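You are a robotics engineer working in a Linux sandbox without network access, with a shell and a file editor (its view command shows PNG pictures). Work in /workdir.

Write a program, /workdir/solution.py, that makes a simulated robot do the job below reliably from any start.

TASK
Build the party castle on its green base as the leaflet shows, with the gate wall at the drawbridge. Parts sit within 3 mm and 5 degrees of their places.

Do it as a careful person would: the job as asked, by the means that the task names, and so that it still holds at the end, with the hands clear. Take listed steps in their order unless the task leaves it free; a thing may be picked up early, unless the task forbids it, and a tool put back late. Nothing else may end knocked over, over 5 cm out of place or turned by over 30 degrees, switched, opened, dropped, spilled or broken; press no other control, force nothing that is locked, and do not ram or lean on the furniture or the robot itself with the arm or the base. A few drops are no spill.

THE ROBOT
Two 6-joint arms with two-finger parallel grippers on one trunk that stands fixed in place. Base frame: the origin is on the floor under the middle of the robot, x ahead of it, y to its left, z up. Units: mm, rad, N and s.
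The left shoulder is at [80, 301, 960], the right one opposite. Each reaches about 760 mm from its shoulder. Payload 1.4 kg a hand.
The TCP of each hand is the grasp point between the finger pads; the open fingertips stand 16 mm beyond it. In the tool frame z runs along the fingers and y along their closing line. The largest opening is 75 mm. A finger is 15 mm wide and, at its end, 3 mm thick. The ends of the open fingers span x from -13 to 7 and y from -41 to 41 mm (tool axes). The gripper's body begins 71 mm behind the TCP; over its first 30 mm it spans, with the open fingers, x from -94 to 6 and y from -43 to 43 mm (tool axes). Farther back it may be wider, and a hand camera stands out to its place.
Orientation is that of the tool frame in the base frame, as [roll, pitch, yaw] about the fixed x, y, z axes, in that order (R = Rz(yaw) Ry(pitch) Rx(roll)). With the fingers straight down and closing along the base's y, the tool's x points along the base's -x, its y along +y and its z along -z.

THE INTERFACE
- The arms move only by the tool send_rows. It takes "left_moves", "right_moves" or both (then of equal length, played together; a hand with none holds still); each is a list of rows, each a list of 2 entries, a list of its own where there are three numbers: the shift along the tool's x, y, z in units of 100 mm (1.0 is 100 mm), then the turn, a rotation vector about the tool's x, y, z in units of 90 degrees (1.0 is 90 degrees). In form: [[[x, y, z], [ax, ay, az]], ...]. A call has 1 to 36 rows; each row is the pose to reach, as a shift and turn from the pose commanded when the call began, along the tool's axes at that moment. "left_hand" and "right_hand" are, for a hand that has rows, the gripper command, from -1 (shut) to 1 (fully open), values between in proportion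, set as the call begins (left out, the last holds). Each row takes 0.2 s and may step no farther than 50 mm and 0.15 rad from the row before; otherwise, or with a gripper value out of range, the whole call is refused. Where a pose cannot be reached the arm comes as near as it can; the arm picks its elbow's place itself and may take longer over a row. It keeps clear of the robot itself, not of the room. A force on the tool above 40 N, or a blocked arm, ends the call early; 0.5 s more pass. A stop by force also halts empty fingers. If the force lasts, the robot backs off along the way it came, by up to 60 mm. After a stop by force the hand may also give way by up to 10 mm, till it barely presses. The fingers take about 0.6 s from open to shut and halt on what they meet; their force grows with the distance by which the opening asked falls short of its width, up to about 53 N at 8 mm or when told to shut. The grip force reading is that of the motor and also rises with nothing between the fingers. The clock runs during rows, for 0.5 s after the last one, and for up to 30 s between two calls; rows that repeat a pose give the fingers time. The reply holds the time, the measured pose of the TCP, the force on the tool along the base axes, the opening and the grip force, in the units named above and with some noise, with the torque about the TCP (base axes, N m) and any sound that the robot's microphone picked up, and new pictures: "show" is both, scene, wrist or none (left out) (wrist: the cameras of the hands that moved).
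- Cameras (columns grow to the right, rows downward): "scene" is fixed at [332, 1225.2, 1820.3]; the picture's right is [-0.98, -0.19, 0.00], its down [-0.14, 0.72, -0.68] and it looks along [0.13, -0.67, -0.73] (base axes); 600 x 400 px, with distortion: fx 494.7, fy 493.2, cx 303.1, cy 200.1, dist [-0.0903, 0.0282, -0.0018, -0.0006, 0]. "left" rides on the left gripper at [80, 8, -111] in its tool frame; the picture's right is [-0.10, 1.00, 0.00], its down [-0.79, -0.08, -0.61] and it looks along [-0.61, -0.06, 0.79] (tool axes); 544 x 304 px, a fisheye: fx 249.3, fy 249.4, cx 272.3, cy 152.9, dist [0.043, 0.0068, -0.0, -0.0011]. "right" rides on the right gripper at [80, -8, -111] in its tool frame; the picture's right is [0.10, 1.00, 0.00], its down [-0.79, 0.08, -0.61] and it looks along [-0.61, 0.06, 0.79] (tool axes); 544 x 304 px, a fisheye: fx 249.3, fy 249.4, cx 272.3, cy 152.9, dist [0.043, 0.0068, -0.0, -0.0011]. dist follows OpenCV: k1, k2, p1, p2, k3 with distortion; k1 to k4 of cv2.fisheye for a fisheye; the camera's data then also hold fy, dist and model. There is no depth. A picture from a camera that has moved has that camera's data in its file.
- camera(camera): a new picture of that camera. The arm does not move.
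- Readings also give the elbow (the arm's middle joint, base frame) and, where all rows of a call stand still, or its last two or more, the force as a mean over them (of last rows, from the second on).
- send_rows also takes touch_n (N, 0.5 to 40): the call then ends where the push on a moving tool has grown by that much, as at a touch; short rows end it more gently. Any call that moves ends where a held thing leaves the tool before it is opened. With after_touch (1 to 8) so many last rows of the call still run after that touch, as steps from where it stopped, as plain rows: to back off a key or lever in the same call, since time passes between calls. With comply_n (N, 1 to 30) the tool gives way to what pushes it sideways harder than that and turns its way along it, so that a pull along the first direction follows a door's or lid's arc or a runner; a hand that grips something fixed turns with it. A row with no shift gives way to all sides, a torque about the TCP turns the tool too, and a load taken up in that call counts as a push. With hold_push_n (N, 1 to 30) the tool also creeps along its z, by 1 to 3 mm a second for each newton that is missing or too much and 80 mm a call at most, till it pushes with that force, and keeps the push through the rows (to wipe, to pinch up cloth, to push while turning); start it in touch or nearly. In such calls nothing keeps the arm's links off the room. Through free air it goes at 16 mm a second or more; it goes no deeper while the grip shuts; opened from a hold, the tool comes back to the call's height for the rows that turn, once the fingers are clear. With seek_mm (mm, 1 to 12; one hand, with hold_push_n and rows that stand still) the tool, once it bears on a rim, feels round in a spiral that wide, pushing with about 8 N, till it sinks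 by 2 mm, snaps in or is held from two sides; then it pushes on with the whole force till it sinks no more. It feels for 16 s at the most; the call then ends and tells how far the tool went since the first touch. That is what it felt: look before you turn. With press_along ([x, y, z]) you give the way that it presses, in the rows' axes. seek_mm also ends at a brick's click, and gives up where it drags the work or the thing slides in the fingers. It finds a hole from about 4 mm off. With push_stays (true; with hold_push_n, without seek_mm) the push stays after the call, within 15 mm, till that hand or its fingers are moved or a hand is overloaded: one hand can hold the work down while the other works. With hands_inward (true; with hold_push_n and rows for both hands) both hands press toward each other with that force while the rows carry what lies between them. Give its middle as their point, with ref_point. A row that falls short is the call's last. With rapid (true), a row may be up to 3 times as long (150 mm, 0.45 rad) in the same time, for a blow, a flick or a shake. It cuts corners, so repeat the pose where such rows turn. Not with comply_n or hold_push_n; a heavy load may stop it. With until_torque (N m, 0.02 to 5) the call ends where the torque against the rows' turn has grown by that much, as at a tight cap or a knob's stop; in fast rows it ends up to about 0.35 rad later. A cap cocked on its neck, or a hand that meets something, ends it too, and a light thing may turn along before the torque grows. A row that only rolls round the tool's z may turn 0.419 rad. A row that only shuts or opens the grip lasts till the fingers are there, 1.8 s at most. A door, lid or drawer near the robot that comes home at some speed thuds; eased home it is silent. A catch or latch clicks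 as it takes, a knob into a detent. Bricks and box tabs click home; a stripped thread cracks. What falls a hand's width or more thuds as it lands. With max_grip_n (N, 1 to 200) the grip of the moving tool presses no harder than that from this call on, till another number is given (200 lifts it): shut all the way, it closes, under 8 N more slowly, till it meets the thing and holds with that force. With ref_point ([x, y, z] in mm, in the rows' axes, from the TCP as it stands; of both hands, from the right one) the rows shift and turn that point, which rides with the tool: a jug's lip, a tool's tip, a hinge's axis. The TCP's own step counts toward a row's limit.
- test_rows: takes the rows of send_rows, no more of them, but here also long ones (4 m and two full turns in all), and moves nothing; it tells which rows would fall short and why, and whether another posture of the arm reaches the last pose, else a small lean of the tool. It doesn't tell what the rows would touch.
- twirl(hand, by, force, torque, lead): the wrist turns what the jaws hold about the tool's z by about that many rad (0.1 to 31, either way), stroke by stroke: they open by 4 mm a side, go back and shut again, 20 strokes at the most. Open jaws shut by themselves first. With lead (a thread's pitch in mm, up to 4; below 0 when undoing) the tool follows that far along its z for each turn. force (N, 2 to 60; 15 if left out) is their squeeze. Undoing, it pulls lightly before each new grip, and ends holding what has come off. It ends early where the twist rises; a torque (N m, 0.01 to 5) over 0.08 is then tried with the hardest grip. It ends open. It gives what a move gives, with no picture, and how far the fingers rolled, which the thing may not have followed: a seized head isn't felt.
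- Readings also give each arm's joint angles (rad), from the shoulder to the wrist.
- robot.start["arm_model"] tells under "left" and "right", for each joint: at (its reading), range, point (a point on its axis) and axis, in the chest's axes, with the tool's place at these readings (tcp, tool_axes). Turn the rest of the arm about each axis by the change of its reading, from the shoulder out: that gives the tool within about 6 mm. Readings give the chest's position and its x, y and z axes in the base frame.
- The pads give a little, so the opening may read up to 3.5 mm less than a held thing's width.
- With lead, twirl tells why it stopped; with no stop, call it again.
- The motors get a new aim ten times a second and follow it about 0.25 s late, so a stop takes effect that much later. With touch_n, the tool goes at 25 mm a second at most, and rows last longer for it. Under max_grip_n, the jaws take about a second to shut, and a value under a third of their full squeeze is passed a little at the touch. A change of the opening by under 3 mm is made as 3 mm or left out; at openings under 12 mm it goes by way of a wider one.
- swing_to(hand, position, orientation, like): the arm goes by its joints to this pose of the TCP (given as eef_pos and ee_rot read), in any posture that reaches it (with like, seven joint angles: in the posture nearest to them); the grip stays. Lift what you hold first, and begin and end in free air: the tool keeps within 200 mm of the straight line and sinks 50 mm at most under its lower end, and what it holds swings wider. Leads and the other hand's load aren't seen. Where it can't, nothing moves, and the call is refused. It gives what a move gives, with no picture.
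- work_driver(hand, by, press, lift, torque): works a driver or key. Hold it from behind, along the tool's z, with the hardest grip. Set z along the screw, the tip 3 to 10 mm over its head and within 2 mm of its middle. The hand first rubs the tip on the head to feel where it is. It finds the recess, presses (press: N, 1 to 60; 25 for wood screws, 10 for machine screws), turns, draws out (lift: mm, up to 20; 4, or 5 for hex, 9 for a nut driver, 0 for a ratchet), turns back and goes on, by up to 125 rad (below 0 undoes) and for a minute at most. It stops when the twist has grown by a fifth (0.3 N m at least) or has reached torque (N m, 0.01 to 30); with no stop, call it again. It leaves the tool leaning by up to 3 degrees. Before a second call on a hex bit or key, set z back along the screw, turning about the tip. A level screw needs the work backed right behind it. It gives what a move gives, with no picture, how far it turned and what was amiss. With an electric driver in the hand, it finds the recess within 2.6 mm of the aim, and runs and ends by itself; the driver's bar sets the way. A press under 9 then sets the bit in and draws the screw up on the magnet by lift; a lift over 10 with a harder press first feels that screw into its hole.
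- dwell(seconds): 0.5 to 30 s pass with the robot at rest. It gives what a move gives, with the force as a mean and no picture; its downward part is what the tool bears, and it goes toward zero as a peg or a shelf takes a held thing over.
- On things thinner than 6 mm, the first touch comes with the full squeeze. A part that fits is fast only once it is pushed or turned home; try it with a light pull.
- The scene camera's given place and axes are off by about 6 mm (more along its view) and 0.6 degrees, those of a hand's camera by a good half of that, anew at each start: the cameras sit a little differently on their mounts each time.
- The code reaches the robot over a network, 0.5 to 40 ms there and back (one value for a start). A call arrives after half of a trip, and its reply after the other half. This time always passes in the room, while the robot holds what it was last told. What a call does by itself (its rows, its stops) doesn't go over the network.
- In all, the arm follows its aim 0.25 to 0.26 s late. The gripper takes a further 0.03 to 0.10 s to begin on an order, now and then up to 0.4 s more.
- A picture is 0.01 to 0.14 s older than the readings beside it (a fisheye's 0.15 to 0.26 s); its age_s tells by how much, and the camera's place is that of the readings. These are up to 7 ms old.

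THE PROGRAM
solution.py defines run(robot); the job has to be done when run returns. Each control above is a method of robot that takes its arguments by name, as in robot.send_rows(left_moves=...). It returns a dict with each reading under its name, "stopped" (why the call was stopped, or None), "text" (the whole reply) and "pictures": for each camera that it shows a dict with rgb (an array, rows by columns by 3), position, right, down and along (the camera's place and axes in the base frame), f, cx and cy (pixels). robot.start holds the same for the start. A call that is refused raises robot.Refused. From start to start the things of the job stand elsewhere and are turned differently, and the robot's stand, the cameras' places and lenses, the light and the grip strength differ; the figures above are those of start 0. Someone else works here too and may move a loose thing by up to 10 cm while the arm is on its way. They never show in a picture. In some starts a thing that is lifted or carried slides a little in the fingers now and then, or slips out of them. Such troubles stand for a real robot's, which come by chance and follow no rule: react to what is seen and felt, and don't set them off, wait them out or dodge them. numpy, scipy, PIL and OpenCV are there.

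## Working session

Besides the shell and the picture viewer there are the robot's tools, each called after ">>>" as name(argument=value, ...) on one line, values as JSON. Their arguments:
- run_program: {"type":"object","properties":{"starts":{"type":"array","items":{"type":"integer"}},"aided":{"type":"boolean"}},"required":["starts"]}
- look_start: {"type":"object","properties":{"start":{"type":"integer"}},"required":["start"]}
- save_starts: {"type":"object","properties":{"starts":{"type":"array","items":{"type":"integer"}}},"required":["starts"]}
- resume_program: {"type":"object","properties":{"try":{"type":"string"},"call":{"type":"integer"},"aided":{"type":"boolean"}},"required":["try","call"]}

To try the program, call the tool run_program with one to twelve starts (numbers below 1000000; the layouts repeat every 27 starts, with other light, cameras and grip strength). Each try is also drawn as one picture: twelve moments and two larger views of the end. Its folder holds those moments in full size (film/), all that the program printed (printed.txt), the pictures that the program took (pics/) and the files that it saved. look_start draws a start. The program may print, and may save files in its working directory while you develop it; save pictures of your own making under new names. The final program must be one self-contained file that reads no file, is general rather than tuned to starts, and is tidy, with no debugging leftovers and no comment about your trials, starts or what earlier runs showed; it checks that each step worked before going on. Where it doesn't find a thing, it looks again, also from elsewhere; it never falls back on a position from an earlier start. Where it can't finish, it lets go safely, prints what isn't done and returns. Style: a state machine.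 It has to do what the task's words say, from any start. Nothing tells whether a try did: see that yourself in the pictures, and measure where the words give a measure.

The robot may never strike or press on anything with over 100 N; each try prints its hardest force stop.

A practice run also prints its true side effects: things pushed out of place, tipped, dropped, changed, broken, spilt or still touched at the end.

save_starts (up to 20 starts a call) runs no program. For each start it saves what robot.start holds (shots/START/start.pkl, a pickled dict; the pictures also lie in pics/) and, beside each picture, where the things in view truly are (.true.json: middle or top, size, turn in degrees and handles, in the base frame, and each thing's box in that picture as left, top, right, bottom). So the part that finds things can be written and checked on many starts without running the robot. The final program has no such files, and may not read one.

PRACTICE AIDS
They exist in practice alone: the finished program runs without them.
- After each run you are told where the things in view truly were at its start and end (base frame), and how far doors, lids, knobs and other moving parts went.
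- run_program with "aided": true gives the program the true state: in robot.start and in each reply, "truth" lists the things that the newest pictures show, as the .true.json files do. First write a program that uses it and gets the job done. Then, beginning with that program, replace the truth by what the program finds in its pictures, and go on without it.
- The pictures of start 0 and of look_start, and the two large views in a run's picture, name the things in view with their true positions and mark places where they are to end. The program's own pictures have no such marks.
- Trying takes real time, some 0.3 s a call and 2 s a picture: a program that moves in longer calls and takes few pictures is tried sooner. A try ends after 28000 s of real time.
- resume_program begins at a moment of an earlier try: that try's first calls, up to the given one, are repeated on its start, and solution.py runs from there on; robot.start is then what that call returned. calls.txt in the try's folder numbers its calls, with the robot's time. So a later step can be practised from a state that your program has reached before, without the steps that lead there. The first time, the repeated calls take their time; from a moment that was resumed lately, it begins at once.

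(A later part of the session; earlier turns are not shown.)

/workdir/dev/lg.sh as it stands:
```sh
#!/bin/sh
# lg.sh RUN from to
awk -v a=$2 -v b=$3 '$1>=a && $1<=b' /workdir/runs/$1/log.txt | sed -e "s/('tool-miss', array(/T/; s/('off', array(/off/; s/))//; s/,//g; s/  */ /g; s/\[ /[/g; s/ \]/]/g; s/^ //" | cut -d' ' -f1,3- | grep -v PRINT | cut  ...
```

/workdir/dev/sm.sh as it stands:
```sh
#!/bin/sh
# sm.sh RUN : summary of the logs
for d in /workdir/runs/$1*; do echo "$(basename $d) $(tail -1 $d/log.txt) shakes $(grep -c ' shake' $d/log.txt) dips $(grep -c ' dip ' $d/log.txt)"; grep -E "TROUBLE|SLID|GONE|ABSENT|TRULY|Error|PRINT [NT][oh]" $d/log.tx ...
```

>>> run_program(starts=[258,263,269,243,244,245,246,251,252,253], aided=true)

```text
start 258: the program ran to its end; ended at 1360 s after 866 calls; force stops 0; side effects: none; picture: runs/057_start258/film.png
truly, at the start (base frame, mm): castle base middle [400.0, 0.0, 739.0], turned -90.0 degrees; castle tower middle [409.0, 409.0, 794.0], turned -130.0 degrees; castle wall middle [419.0, -247.0, 770.0], turned -93.0 degrees; tower roof middle [266.0, 403.0, 766.0], turned 88.0 degrees; castle flag middle [288.0, 196.0, 769.0], turned -87.0 degrees; castle tower middle [380.0, 304.0, 794.0], turned -91.0 degrees; castle wall middle [295.0, -241.0, 770.0], turned -93.0 degrees; tower roof middle [249.0, -352.0, 766.0], turned 11.0 degrees; castle flag middle [350.0, 200.0, 769.0], turned -87.0 degrees; castle tower middle [488.0, 520.0, 752.0], turned 101.0 degrees; castle wall middle [481.0, -250.0, 770.0], turned -93.0 degrees; tower roof middle [289.0, -464.0, 757.0], turned 1.0 degrees; castle flag middle [412.0, 203.0, 769.0], turned -87.0 degrees; castle tower middle [488.0,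 297.0, 794.0], turned -28.0 degrees; gate wall middle [357.0, -244.0, 778.0], turned -93.0 degrees; tower roof middle [254.0, 317.0, 766.0], turned -87.0 degrees
truly, at the end (base frame, mm): castle base middle [400.0, 0.0, 739.0], turned -90.0 degrees; castle tower middle [475.0, 70.0, 795.0], turned -180.0 degrees; castle wall middle [475.0, 0.0, 779.0], turned -90.0 degrees; tower roof middle [474.0, 70.0, 867.0], turned 49.0 degrees; castle flag middle [474.0, -87.0, 904.0], turned -90.0 degrees; castle tower middle [335.0, -70.0, 795.0], turned 180.0 degrees; castle wall middle [405.0, 70.0, 779.0], turned -180.0 degrees; tower roof middle [474.0, -70.0, 867.0], turned 103.0 degrees; castle flag middle [335.0, -87.0, 904.0], turned -88.0 degrees; castle tower middle [475.0, -70.0, 795.0], turned -89.0 degrees; castle wall middle [404.0, -70.0, 779.0], turned 180.0 degrees; tower roof middle [334.0, 70.0, 867.0], turned -57.0 degrees; castle flag middle [334.0, 53.0, 905.0], turned -89.0 degrees; castle tower middle [335.0, 70.0, 795.0], turned -90.0 degrees; gate wall middle [334.0, 0.0, 787.0], turned -90.0 degrees; tower roof middle [334.0, -70.0, 867.0], turned -106.0 degrees
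16 placed

start 263: the program ran to its end; ended at 1434 s after 909 calls; force stops 0; side effects: none; picture: runs/057_start263/film.png
truly, at the start (base frame, mm): castle base middle [400.0, 50.0, 739.0], turned -90.0 degrees; castle tower middle [579.0, 561.0, 752.0], turned 141.0 degrees; castle wall middle [411.0, -205.0, 770.0], turned -90.0 degrees; tower roof middle [422.0, 539.0, 757.0], turned 171.0 degrees; castle flag middle [287.0, 263.0, 769.0], turned -90.0 degrees; castle tower middle [356.0, 357.0, 794.0], turned -108.0 degrees; castle wall middle [287.0, -205.0, 770.0], turned -90.0 degrees; tower roof middle [262.0, -318.0, 766.0], turned 6.0 degrees; castle flag middle [349.0, 263.0, 769.0], turned -90.0 degrees; castle tower middle [194.0, 559.0, 752.0], turned -136.0 degrees; castle wall middle [473.0, -205.0, 770.0], turned -90.0 degrees; tower roof middle [429.0, -417.0, 762.0], turned -152.0 degrees; castle flag middle [411.0, 263.0, 769.0], turned -90.0 degrees; castle tower middle [505.0, 432.0, 794.0], turned -118.0 degrees; gate wall middle [349.0, -205.0, 778.0], turned -90.0 degrees; tower roof middle [219.0, 225.0, 762.0], turned -22.0 degrees
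truly, at the end (base frame, mm): castle base middle [400.0, 50.0, 739.0], turned -90.0 degrees; castle tower middle [475.0, 120.0, 795.0], turned -1.0 degrees; castle wall middle [475.0, 50.0, 779.0], turned -90.0 degrees; tower roof middle [335.0, -19.0, 867.0], turned 39.0 degrees; castle flag middle [334.0, -36.0, 904.0], turned -90.0 degrees; castle tower middle [335.0, 120.0, 795.0], turned -180.0 degrees; castle wall middle [404.0, 120.0, 779.0], turned 0.0 degrees; tower roof middle [334.0, 119.0, 867.0], turned 25.0 degrees; castle flag middle [336.0, 102.0, 904.0], turned -88.0 degrees; castle tower middle [335.0, -20.0, 795.0], turned 0.0 degrees; castle wall middle [404.0, -20.0, 779.0], turned 180.0 degrees; tower roof middle [475.0, -20.0, 867.0], turned -62.0 degrees; castle flag middle [475.0, 103.0, 904.0], turned -89.0 degrees; castle tower middle [475.0, -20.0, 795.0], turned -180.0 degrees; gate wall middle [335.0, 49.0, 787.0], turned -90.0 degrees; tower roof middle [475.0, 120.0, 867.0], turned 38.0 degrees
16 placed

start 269: the program ran to its end; ended at 1416 s after 887 calls; force stops 0; side effects: none; picture: runs/057_start269/film.png
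truly, at the start (base frame, mm): castle base middle [400.0, 100.0, 739.0], turned -90.0 degrees; castle tower middle [351.0, 648.0, 785.0], turned 94.0 degrees; castle wall middle [411.0, -155.0, 770.0], turned -90.0 degrees; tower roof middle [285.0, 500.0, 766.0], turned -90.0 degrees; castle flag middle [287.0, 313.0, 769.0], turned -90.0 degrees; castle tower middle [393.0, 475.0, 794.0], turned 87.0 degrees; castle wall middle [287.0, -155.0, 770.0], turned -90.0 degrees; tower roof middle [229.0, -143.0, 764.0], turned 174.0 degrees; castle flag middle [349.0, 313.0, 769.0], turned -90.0 degrees; castle tower middle [507.0, 609.0, 785.0], turned 83.0 degrees; castle wall middle [473.0, -155.0, 770.0], turned -90.0 degrees; tower roof middle [259.0, -360.0, 763.0], turned -68.0 degrees; castle flag middle [411.0, 313.0, 769.0], turned -90.0 degrees; castle tower middle [570.0, 414.0, 779.0], turned -168.0 degrees; gate wall middle [349.0, -155.0, 778.0], turned -90.0 degrees; tower roof middle [219.0, 409.0, 762.0], turned -173.0 degrees
truly, at the end (base frame, mm): castle base middle [400.0, 100.0, 739.0], turned -90.0 degrees; castle tower middle [335.0, 30.0, 795.0], turned -90.0 degrees; castle wall middle [475.0, 100.0, 779.0], turned -90.0 degrees; tower roof middle [334.0, 30.0, 867.0], turned 106.0 degrees; castle flag middle [336.0, 153.0, 904.0], turned -88.0 degrees; castle tower middle [335.0, 170.0, 795.0], turned 0.0 degrees; castle wall middle [404.0, 170.0, 779.0], turned 0.0 degrees; tower roof middle [335.0, 170.0, 867.0], turned -128.0 degrees; castle flag middle [334.0, 14.0, 904.0], turned -89.0 degrees; castle tower middle [475.0, 170.0, 795.0], turned 0.0 degrees; castle wall middle [405.0, 30.0, 779.0], turned 180.0 degrees; tower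 roof middle [474.0, 30.0, 867.0], turned -4.0 degrees; castle flag middle [474.0, 153.0, 904.0], turned -90.0 degrees; castle tower middle [475.0, 30.0, 795.0], turned -179.0 degrees; gate wall middle [334.0, 100.0, 787.0], turned -90.0 degrees; tower roof middle [474.0, 170.0, 867.0], turned -81.0 degrees
16 placed

start 243: the program ran to its end; ended at 1588 s after 1023 calls; force stops 0; side effects: none; picture: runs/057_start243/film.png
truly, at the start (base frame, mm): castle base middle [500.0, 100.0, 739.0], turned -90.0 degrees; castle tower middle [474.0, 573.0, 785.0], turned 91.0 degrees; castle wall middle [511.0, -155.0, 770.0], turned -90.0 degrees; tower roof middle [436.0, 648.0, 757.0], turned 170.0 degrees; castle flag middle [387.0, 313.0, 769.0], turned -90.0 degrees; castle tower middle [490.0, 486.0, 794.0], turned 140.0 degrees; castle wall middle [387.0, -155.0, 770.0], turned -90.0 degrees; tower roof middle [402.0, -300.0, 766.0], turned -147.0 degrees; castle flag middle [449.0, 313.0, 769.0], turned -90.0 degrees; castle tower middle [513.0, 633.0, 752.0], turned 13.0 degrees; castle wall middle [573.0, -155.0, 770.0], turned -90.0 degrees; tower roof middle [680.0, -348.0, 757.0], turned -140.0 degrees; castle flag middle [511.0, 313.0, 769.0], turned -90.0 degrees; castle tower middle [604.0, 404.0, 794.0], turned -18.0 degrees; gate wall middle [449.0, -155.0, 778.0], turned -90.0 degrees; tower roof middle [327.0, 205.0, 757.0], turned -148.0 degrees
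truly, at the end (base frame, mm): castle base middle [500.0, 100.0, 739.0], turned -90.0 degrees; castle tower middle [435.0, 30.0, 795.0], turned 90.0 degrees; castle wall middle [575.0, 101.0, 779.0], turned -90.0 degrees; tower roof middle [434.0, 31.0, 867.0], turned 83.0 degrees; castle flag middle [433.0, 154.0, 904.0], turned -92.0 degrees; castle tower middle [575.0, 30.0, 795.0], turned 90.0 degrees; castle wall middle [504.0, 170.0, 779.0], turned 0.0 degrees; tower roof middle [576.0, 30.0, 867.0], turned -104.0 degrees; castle flag middle [575.0, 153.0, 904.0], turned -89.0 degrees; castle tower middle [575.0, 170.0, 795.0], turned 180.0 degrees; castle wall middle [504.0, 30.0, 779.0], turned 180.0 degrees; tower roof middle [434.0, 171.0, 867.0], turned -64.0 degrees; castle flag middle [434.0, 14.0, 904.0], turned -91.0 degrees; castle tower middle [435.0, 170.0, 795.0], turned -90.0 degrees; gate wall middle [434.0, 100.0, 787.0], turned -90.0 degrees; tower roof middle [574.0, 170.0, 867.0], turned -131.0 degrees
16 placed

start 244: the program ran to its end; ended at 1704 s after 1081 calls; force stops 5, the hardest at 40 N; side effects: none; picture: runs/057_start244/film.png
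truly, at the start (base frame, mm): castle base middle [514.0, 89.0, 739.0], turned -110.0 degrees; castle tower middle [444.0, 639.0, 785.0], turned 105.0 degrees; castle wall middle [567.0, -152.0, 770.0], turned -89.0 degrees; tower roof middle [460.0, 527.0, 766.0], turned 61.0 degrees; castle flag middle [437.0, 313.0, 769.0], turned -90.0 degrees; castle tower middle [535.0, 415.0, 794.0], turned -94.0 degrees; castle wall middle [443.0, -155.0, 770.0], turned -89.0 degrees; tower roof middle [400.0, -289.0, 766.0], turned -7.0 degrees; castle flag middle [499.0, 313.0, 769.0], turned -90.0 degrees; castle tower middle [608.0, 603.0, 785.0], turned 53.0 degrees; castle wall middle [629.0, -151.0, 770.0], turned -89.0 degrees; tower roof middle [369.0, -176.0, 757.0], turned -2.0 degrees; castle flag middle [561.0, 313.0, 769.0], turned -90.0 degrees; castle tower middle [707.0, 479.0, 785.0], turned 78.0 degrees; gate wall middle [505.0, -154.0, 778.0], turned -89.0 degrees; tower roof middle [370.0, 339.0, 762.0], turned 121.0 degrees
truly, at the end (base frame, mm): castle base middle [514.0, 89.0, 739.0], turned -110.0 degrees; castle tower middle [608.0, 128.0, 795.0], turned 70.0 degrees; castle wall middle [583.0, 62.0, 779.0], turned -110.0 degrees; tower roof middle [608.0, 128.0, 867.0], turned -66.0 degrees; castle flag middle [553.0, -18.0, 904.0], turned -112.0 degrees; castle tower middle [478.0, 177.0, 795.0], turned 160.0 degrees; castle wall middle [542.0, 153.0, 779.0], turned -20.0 degrees; tower roof middle [559.0, -2.0, 867.0], turned -62.0 degrees; castle flag middle [422.0, 30.0, 904.0], turned -112.0 degrees; castle tower middle [560.0, -3.0, 795.0], turned -20.0 degrees; castle wall middle [494.0, 22.0, 779.0], turned 159.0 degrees; tower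 roof middle [477.0, 178.0, 867.0], turned -4.0 degrees; castle flag middle [471.0, 162.0, 904.0], turned -112.0 degrees; castle tower middle [429.0, 46.0, 795.0], turned 70.0 degrees; gate wall middle [453.0, 112.0, 787.0], turned -110.0 degrees; tower roof middle [428.0, 46.0, 867.0], turned 18.0 degrees
16 placed

start 245: the program ran to its end; ended at 1261 s after 788 calls; force stops 0; side effects: none; picture: runs/057_start245/film.png
truly, at the start (base frame, mm): castle base middle [379.0, 66.0, 739.0], turned -167.0 degrees; castle tower middle [398.0, 470.0, 794.0], turned 98.0 degrees; castle wall middle [412.0, -201.0, 770.0], turned -87.0 degrees; tower roof middle [260.0, 456.0, 766.0], turned 92.0 degrees; castle flag middle [287.0, 263.0, 769.0], turned -90.0 degrees; castle tower middle [447.0, 370.0, 794.0], turned -128.0 degrees; castle wall middle [288.0, -208.0, 770.0], turned -87.0 degrees; tower roof middle [224.0, -200.0, 763.0], turned 97.0 degrees; castle flag middle [349.0, 263.0, 769.0], turned -90.0 degrees; castle tower middle [568.0, 514.0, 785.0], turned 75.0 degrees; castle wall middle [474.0, -198.0, 770.0], turned -87.0 degrees; tower roof middle [329.0, -354.0, 766.0], turned 102.0 degrees; castle flag middle [411.0, 263.0, 769.0], turned -90.0 degrees; castle tower middle [326.0, 553.0, 785.0], turned -63.0 degrees; gate wall middle [350.0, -205.0, 778.0], turned -87.0 degrees; tower roof middle [226.0, 262.0, 763.0], turned -55.0 degrees
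truly, at the end (base frame, mm): castle base middle [379.0, 66.0, 739.0], turned -167.0 degrees; castle tower middle [327.0, -23.0, 795.0], turned 13.0 degrees; castle wall middle [311.0, 46.0, 779.0], turned -77.0 degrees; tower roof middle [463.0, 9.0, 867.0], turned 57.0 degrees; castle flag middle [447.0, 5.0, 904.0], turned -167.0 degrees; castle tower middle [464.0, 9.0, 795.0], turned 103.0 degrees; castle wall middle [448.0, 77.0, 779.0], turned -77.0 degrees; tower roof middle [327.0, -22.0, 867.0], turned 6.0 degrees; castle flag middle [415.0, 141.0, 904.0], turned -166.0 degrees; castle tower middle [296.0, 113.0, 795.0], turned -77.0 degrees; castle wall middle [395.0, -7.0, 779.0], turned -167.0 degrees; tower roof middle [432.0, 145.0, 867.0], turned 157.0 degrees; castle flag middle [310.0, -26.0, 904.0], turned -168.0 degrees; castle tower middle [432.0, 145.0, 795.0], turned -167.0 degrees; gate wall middle [363.0, 130.0, 787.0], turned -167.0 degrees; tower roof middle [295.0, 114.0, 867.0], turned 31.0 degrees
16 placed

start 246: the program ran to its end; ended at 1453 s after 897 calls; force stops 0; side effects: none; picture: runs/057_start246/film.png
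truly, at the start (base frame, mm): castle base middle [426.0, 105.0, 739.0], turned -8.0 degrees; castle tower middle [458.0, 508.0, 794.0], turned 86.0 degrees; castle wall middle [459.0, -173.0, 770.0], turned -93.0 degrees; tower roof middle [335.0, 500.0, 766.0], turned -90.0 degrees; castle flag middle [337.0, 313.0, 769.0], turned -90.0 degrees; castle tower middle [483.0, 413.0, 794.0], turned -44.0 degrees; castle wall middle [336.0, -168.0, 770.0], turned -93.0 degrees; tower roof middle [337.0, -278.0, 766.0], turned 167.0 degrees; castle flag middle [399.0, 313.0, 769.0], turned -90.0 degrees; castle tower middle [569.0, 500.0, 794.0], turned -76.0 degrees; castle wall middle [521.0, -176.0, 770.0], turned -93.0 degrees; tower roof middle [434.0, -336.0, 766.0], turned -11.0 degrees; castle flag middle [461.0, 313.0, 769.0], turned -90.0 degrees; castle tower middle [369.0, 650.0, 785.0], turned 77.0 degrees; gate wall middle [398.0, -171.0, 778.0], turned -93.0 degrees; tower roof middle [274.0, 338.0, 763.0], turned 165.0 degrees
truly, at the end (base frame, mm): castle base middle [426.0, 105.0, 739.0], turned -8.0 degrees; castle tower middle [505.0, 170.0, 795.0], turned 82.0 degrees; castle wall middle [496.0, 99.0, 779.0], turned -98.0 degrees; tower roof middle [487.0, 31.0, 867.0], turned -157.0 degrees; castle flag middle [382.0, 185.0, 904.0], turned -8.0 degrees; castle tower middle [487.0, 31.0, 795.0], turned -7.0 degrees; castle wall middle [435.0, 178.0, 779.0], turned -7.0 degrees; tower roof middle [505.0, 170.0, 867.0], turned -141.0 degrees; castle flag middle [504.0, 29.0, 904.0], turned -8.0 degrees; castle tower middle [366.0, 188.0, 795.0], turned -98.0 degrees; castle wall middle [357.0, 118.0, 779.0], turned -97.0 degrees; tower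 roof middle [348.0, 49.0, 867.0], turned -22.0 degrees; castle flag middle [365.0, 47.0, 904.0], turned -6.0 degrees; castle tower middle [348.0, 49.0, 795.0], turned -8.0 degrees; gate wall middle [417.0, 40.0, 787.0], turned 172.0 degrees; tower roof middle [366.0, 188.0, 867.0], turned -97.0 degrees
16 placed

start 251: the program ran to its end; ended at 1522 s after 945 calls; force stops 0; side effects: none; picture: runs/057_start251/film.png
truly, at the start (base frame, mm): castle base middle [394.0, 15.0, 739.0], turned -82.0 degrees; castle tower middle [577.0, 301.0, 752.0], turned 53.0 degrees; castle wall middle [410.0, -242.0, 770.0], turned -96.0 degrees; tower roof middle [429.0, 404.0, 766.0], turned 95.0 degrees; castle flag middle [287.0, 213.0, 769.0], turned -90.0 degrees; castle tower middle [360.0, 302.0, 794.0], turned -99.0 degrees; castle wall middle [287.0, -229.0, 770.0], turned -96.0 degrees; tower roof middle [219.0, -251.0, 762.0], turned -89.0 degrees; castle flag middle [349.0, 213.0, 769.0], turned -90.0 degrees; castle tower middle [310.0, 495.0, 785.0], turned 56.0 degrees; castle wall middle [472.0, -248.0, 770.0], turned -96.0 degrees; tower roof middle [456.0, -435.0, 766.0], turned 120.0 degrees; castle flag middle [411.0, 213.0, 769.0], turned -90.0 degrees; castle tower middle [544.0, 483.0, 785.0], turned 94.0 degrees; gate wall middle [348.0, -236.0, 778.0], turned -96.0 degrees; tower roof middle [285.0, 315.0, 766.0], turned -90.0 degrees
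truly, at the end (base frame, mm): castle base middle [394.0, 15.0, 739.0], turned -82.0 degrees; castle tower middle [478.0, -43.0, 795.0], turned 8.0 degrees; castle wall middle [408.0, -53.0, 779.0], turned -172.0 degrees; tower roof middle [339.0, -63.0, 867.0], turned -46.0 degrees; castle flag middle [342.0, -79.0, 904.0], turned -81.0 degrees; castle tower middle [319.0, 76.0, 795.0], turned -172.0 degrees; castle wall middle [468.0, 26.0, 779.0], turned -82.0 degrees; tower roof middle [477.0, -43.0, 867.0], turned -156.0 degrees; castle flag middle [321.0, 59.0, 904.0], turned -82.0 degrees; castle tower middle [339.0, -63.0, 795.0], turned -82.0 degrees; castle wall middle [388.0, 85.0, 779.0], turned -172.0 degrees; tower roof middle [319.0, 76.0, 867.0], turned -153.0 degrees; castle flag middle [480.0, -60.0, 904.0], turned -81.0 degrees; castle tower middle [458.0, 95.0, 795.0], turned 8.0 degrees; gate wall middle [329.0, 6.0, 787.0], turned -82.0 degrees; tower roof middle [458.0, 95.0, 867.0], turned -124.0 degrees
16 placed

start 252: the program ran to its end; ended at 1620 s after 1000 calls; force stops 0; side effects: none; picture: runs/057_start252/film.png
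truly, at the start (base frame, mm): castle base middle [501.0, 48.0, 739.0], turned 71.0 degrees; castle tower middle [448.0, 581.0, 785.0], turned -156.0 degrees; castle wall middle [501.0, -193.0, 770.0], turned -89.0 degrees; tower roof middle [664.0, 397.0, 757.0], turned -89.0 degrees; castle flag middle [387.0, 263.0, 769.0], turned -90.0 degrees; castle tower middle [541.0, 358.0, 794.0], turned -14.0 degrees; castle wall middle [377.0, -195.0, 770.0], turned -89.0 degrees; tower roof middle [381.0, -319.0, 766.0], turned 29.0 degrees; castle flag middle [449.0, 263.0, 769.0], turned -90.0 degrees; castle tower middle [655.0, 601.0, 785.0], turned 37.0 degrees; castle wall middle [563.0, -193.0, 770.0], turned -89.0 degrees; tower roof middle [691.0, -371.0, 757.0], turned 15.0 degrees; castle flag middle [511.0, 263.0, 769.0], turned -90.0 degrees; castle tower middle [488.0, 463.0, 794.0], turned -90.0 degrees; gate wall middle [439.0, -194.0, 778.0], turned -89.0 degrees; tower roof middle [387.0, 429.0, 766.0], turned -164.0 degrees
truly, at the end (base frame, mm): castle base middle [501.0, 48.0, 739.0], turned 71.0 degrees; castle tower middle [453.0, 138.0, 795.0], turned 71.0 degrees; castle wall middle [473.0, -17.0, 779.0], turned 161.0 degrees; tower roof middle [585.0, 93.0, 867.0], turned -157.0 degrees; castle flag middle [546.0, -24.0, 904.0], turned 73.0 degrees; castle tower middle [540.0, -39.0, 795.0], turned -109.0 degrees; castle wall middle [518.0, 116.0, 779.0], turned -18.0 degrees; tower roof middle [541.0, -40.0, 867.0], turned 142.0 degrees; castle flag middle [591.0, 109.0, 904.0], turned 73.0 degrees; castle tower middle [407.0, 6.0, 795.0], turned -19.0 degrees; castle wall middle [430.0, 72.0, 779.0], turned -109.0 degrees; tower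 roof middle [452.0, 138.0, 867.0], turned 88.0 degrees; castle flag middle [457.0, 154.0, 904.0], turned 71.0 degrees; castle tower middle [585.0, 94.0, 795.0], turned -109.0 degrees; gate wall middle [562.0, 27.0, 787.0], turned -109.0 degrees; tower roof middle [407.0, 7.0, 867.0], turned 100.0 degrees
16 placed

start 253: the program ran to its end; ended at 1604 s after 1012 calls; force stops 0; side effects: none; picture: runs/057_start253/film.png
truly, at the start (base frame, mm): castle base middle [490.0, 54.0, 739.0], turned 38.0 degrees; castle tower middle [626.0, 622.0, 785.0], turned 129.0 degrees; castle wall middle [511.0, -205.0, 770.0], turned -90.0 degrees; tower roof middle [374.0, 578.0, 757.0], turned -11.0 degrees; castle flag middle [387.0, 263.0, 769.0], turned -90.0 degrees; castle tower middle [530.0, 369.0, 794.0], turned -17.0 degrees; castle wall middle [387.0, -205.0, 770.0], turned -90.0 degrees; tower roof middle [323.0, -262.0, 763.0], turned -11.0 degrees; castle flag middle [449.0, 263.0, 769.0], turned -90.0 degrees; castle tower middle [575.0, 450.0, 794.0], turned -92.0 degrees; castle wall middle [573.0, -205.0, 770.0], turned -90.0 degrees; tower roof middle [485.0, -439.0, 757.0], turned 103.0 degrees; castle flag middle [511.0, 263.0, 769.0], turned -90.0 degrees; castle tower middle [683.0, 343.0, 785.0], turned -125.0 degrees; gate wall middle [449.0, -205.0, 778.0], turned -90.0 degrees; tower roof middle [385.0, 424.0, 766.0], turned 104.0 degrees
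truly, at the end (base frame, mm): castle base middle [490.0, 54.0, 739.0], turned 38.0 degrees; castle tower middle [585.0, 45.0, 795.0], turned 38.0 degrees; castle wall middle [432.0, 15.0, 779.0], turned -53.0 degrees; tower roof middle [585.0, 45.0, 867.0], turned -20.0 degrees; castle flag middle [402.0, 82.0, 904.0], turned 35.0 degrees; castle tower middle [474.0, -41.0, 795.0], turned -142.0 degrees; castle wall middle [542.0, 102.0, 779.0], turned -53.0 degrees; tower roof middle [474.0, -40.0, 867.0], turned 60.0 degrees; castle flag middle [512.0, 167.0, 904.0], turned 37.0 degrees; castle tower middle [499.0, 156.0, 795.0], turned -53.0 degrees; castle wall middle [444.0, 114.0, 779.0], turned -143.0 degrees; tower roof middle [499.0, 157.0, 867.0], turned 78.0 degrees; castle flag middle [599.0, 56.0, 904.0], turned 37.0 degrees; castle tower middle [389.0, 71.0, 795.0], turned -52.0 degrees; gate wall middle [529.0, 2.0, 787.0], turned -142.0 degrees; tower roof middle [389.0, 72.0, 867.0], turned 142.0 degrees
16 placed
```

```bash
cd /workdir; dev/sm.sh 057 150 6 | grep -v "TRULY MOVED castle wall"
```

```text
057_start243 1023   1588 END placed 16 troubles 1 cpu 166 shakes 69 dips 17
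 105 229 TRULY MOVED castle flag [573. 313. 769.]
 243 417 TRULY MOVED castle tower [571. 656. 752.]
 266 456 TROUBLE the fingers stop at 50.1 mm on the tower 
057_start244 1081   1704 END placed 16 troubles 5 cpu 163 shakes 62 dips 17
 224 395 SLID [ -4.4 -2.4 -25. -0.7 -0.3 0.3] 220:222 43.8 true [ 6 -1 1] L1 Y-0
 225 400 TROUBLE stopped in row 25 (left hand): the force on the tool passed its limit at 40 N (the readings are from after the stop); the commanded p
 229 405 TROUBLE stopped in row 4 (left hand): the force on the tool passed its limit at 40 N (the readings are from after the stop); the commanded po
 235 413 TROUBLE stopped in row 1 (left hand): the force on the tool passed its limit at 40 N (the readings are from after the stop); the commanded po
 259 446 SLID [ -7.6 -0.6 -16.1 -0.5 1. 1. ] 164:224 43.3 true [ 7 -1 -10] L1 Y-1
 265 456 SLID [ 2.6 -1.2 -7.2 -0.4 -1.9 -1.9] 192:227/45:337 43.4 true [-11 5 0] L1 Y1
057_start245  788   1262 END placed 16 troubles 0 cpu 149 shakes 49 dips 16
 424 704 SLID [-1. -0.1 -5. 0.2 -0.3 0.4] 41:44/125:138 5.4 true [-1 4 0] L1 Y-0
 611 980 SLID [ 4.3 1.3 -4.8 1.8 -4.6 2.4] 39:66/71:87 4.0 true [-2 5 1] L5 Y1
057_start246  897   1453 END placed 16 troubles 0 cpu 159 shakes 63 dips 16
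 707 1115 SLID [ 5. -0.7 -2.2 0.2 -1. -0.6] 42:45/77:84 4.1 true [ 5 2 -1] L1 Y3
 758 1194 SLID [ 4.9 -0.5 -2. 0.8 -0.1 -1. ] 44:47/75:89 4.1 true [4 0 0] L0 Y0
057_start251  945   1522 END placed 16 troubles 1 cpu 180 shakes 56 dips 18
 203 375 TROUBLE stopped in row 35 (left hand): the held thing left the tool; the commanded pose is now the measured one 
 211 391 TRULY MOVED castle tower [547. -27. 762.]
 228 441 TRULY MOVED castle flag [473. 213. 769.]
 803 1283 SLID [ 0.9 -5.3 -2.1 -0.8 -1.4 -0.3] 43:47/86:92 3.9 true [12 -4 0] L2 Y-1
057_start252 1000   1620 END placed 16 troubles 2 cpu 154 shakes 53 dips 16
 323 550 SLID [-1.2 0.6 -9.2 -0.1 -0.1 0.3] 39:40/106:132 5.4 true [10 5 0] L1 Y1
 730 1154 TROUBLE the fingers stop at 0.0 mm on the flag 
 757 1203 TROUBLE the front left flag doesn't go in 
 818 1289 SLID [ 4.7 2.7 -3.1 2.5 -4.7 -0.2] 50:68/24:91 4.1 true [9 5 1] L3 Y-3
 823 1296 SLID [-4.3 -2.4 3.6 -2.2 4.3 -0.1] 48:61/45:69 4.1 true [10 6 -1] L2 Y-2
 988 1599 TRULY MOVED castle flag [413. 23. 904.]
057_start253 1012   1604 END placed 16 troubles 0 cpu 163 shakes 65 dips 17
057_start258  866   1360 END placed 16 troubles 0 cpu 158 shakes 56 dips 17
 116 235 SLID [-3.7 -1.2 5.7 0.5 1.4 -0.7] 182:186 44.1 true [6 1 3] L90 Y-0
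 290 485 SLID [ -0.1 -2.2 -14.2 -0.2 -0.8 0.2] 31:44/125:135 5.3 true [ 6 -2 0] L0 Y-0
 437 690 SLID [-0.1 -1.6 -5.4 -0.9 -0. -0.1] 49:51/100:119 5.5 true [ 6 -1 -1] L1 Y0
 511 796 TRULY MOVED tower roof [300. 334. 766.]
057_start263  909   1434 END placed 16 troubles 0 cpu 157 shakes 60 dips 18
057_start269  887   1416 END placed 16 troubles 0 cpu 150 shakes 51 dips 17
 103 237 TRULY MOVED castle flag [473. 313. 769.]
 271 464 SLID [-0.3 0.6 -5.2 -0.1 0.2 0.4] 211:228/265:272 43.7 true [-9 7 0] L1 Y-0
 710 1106 SLID [-0.2 -4.9 -1.1 0.7 -0.3 -0.1] 46:48/92:97 4.1 true [-7 4 0] L0 Y4
```

```bash
cd /workdir && cp -r src old/src_057 && wc -l src/* && cat dev/options.txt && dev/lg.sh 057_start244 212 272 170 | head -120
```

```text
   103 src/a_geometry.py
   244 src/b_shapes.py
   241 src/c_vision.py
   125 src/d_arm.py
    81 src/e_calibration.py
   163 src/f_space.py
   199 src/g_driver.py
   233 src/i_finding.py
   292 src/j_planning.py
   366 src/y_workshop.py
   534 src/z_builder.py
  2581 total
parts=99 troubles=8 views=1
212 confirm tower True [0.6 -0.2 -0.1 0.1 -0.1 0.] 222:257/241:243/211:238 T[-5. -0.1 23.5 -0.1 0.1 0.] true [6 -2 1] L0 Y-0
214 confirm tower True [0.4 0.3 0.2 0. 0.1 -0.2] 222:256/238:238/212:238/217:238 T[-0.7 -0.6 2.9 0.3 -0.1 0.1] true [5 -2 1] L0 Y-0
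220 trim F [3.8 4.3 -0.4]
221 grip 0 -> 43.7 F [4. 3.7 -0.1]
223 grip 0 -> 43.8 F [1.1 1.5 -0.3] sag 4.5
224 SLID [-4.4 -2.4 -25. -0.7 -0.3 0.3] 220:222 43.8 true [6 -1 1] L1 Y-0
224 CHOOSE
224 CARRY
225 TROUBLE stopped in row 25 (left hand): the force on the tool passed its limit at 40 N (the readings are from after the stop); the commanded pose is now the measured o
225 RECOVER
227 CHOOSE
227 CARRY
229 TROUBLE stopped in row 4 (left hand): the force on the tool passed its limit at 40 N (the readings are from after the stop); the commanded pose is now the measured on
229 RECOVER
232 CHOOSE
232 CARRY
234 POST_OBSERVER
235 TROUBLE stopped in row 1 (left hand): the force on the tool passed its limit at 40 N (the readings are from after the stop); the commanded pose is now the measured on
235 RECOVER
239 SET_DOWN
242 hold [1.4 0.5 1.4 0.4 -1.5 -0.7] 215:223 43.7 true [7 -2 0] L0 Y1
244 grip 62.0 -> 61.7 F [-2.3 -0.7 1.8]
246 confirm tower True [-5.8 -1.6 0.3 -0.1 -0.3 0.1] 228:233 true [7 -1 0] L0 Y-0
246 CHOOSE
246 -> back left tower [433 418 794] left pinch [0. 0. 84.] tilt 23 in part 23 skew 0 open 70.0 rest None cpu 2
246 APPROACH
249 GRASP
249 confirm tower True [0.7 1.7 -0.2 0.2 -0.1 0.] 197:197 T[-46.6 62. 131.1 14. 1.5 8.6] true [6 -3 0] L0 Y-0
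251 confirm tower True [-0.2 -1.9 0.4 -0.3 -0.2 -0.1] 197:197/241:244 T[-10.4 0.6 53.5 0.4 0.5 -0.1] true [7 -1 0] L0 Y-0
253 confirm tower True [-0.1 0.4 -0.8 0. 0.1 0.] 196:197/241:244/231:241 T[-4.6 -0.5 20. -0.1 0. -0.1] true [7 -2 0] L0 Y-0
255 confirm tower True [0.3 0.2 -0.3 -0. 0.1 0.1] 196:197/241:244/230:241/219:238 T[-0.6 0.4 1.2 0.1 0.2 -0.1] true [6 -2 1] L0 Y-0
256 grip 0 -> 43.7 F [-0.4 0.3 2.8]
258 grip 0 -> 43.3 F [0.8 -0.4 -3.5] sag 2.1
259 SLID [-7.6 -0.6 -16.1 -0.5 1. 1.] 164:224 43.3 true [7 -1 -10] L1 Y-1
259 CHOOSE
259 CARRY
260 POST_OBSERVER
263 LINE_UP
265 SLID [2.6 -1.2 -7.2 -0.4 -1.9 -1.9] 192:227/45:337 43.4 true [-11 5 0] L1 Y1
265 castle base 30:75/146:174 [-1.6 0.7 0.6] part 219:227/56:337 cam 9.7 2.8 true [-12 4 1] L1 Y1
265 POST_OBSERVER
268 LINE_UP
270 castle base 31:74/216:287 [-0.1 0. -0.3] part 218:227/55:329 cam 10.0 1.7 true [-9 3 2] L1 Y-1
270 POST_OBSERVER
```

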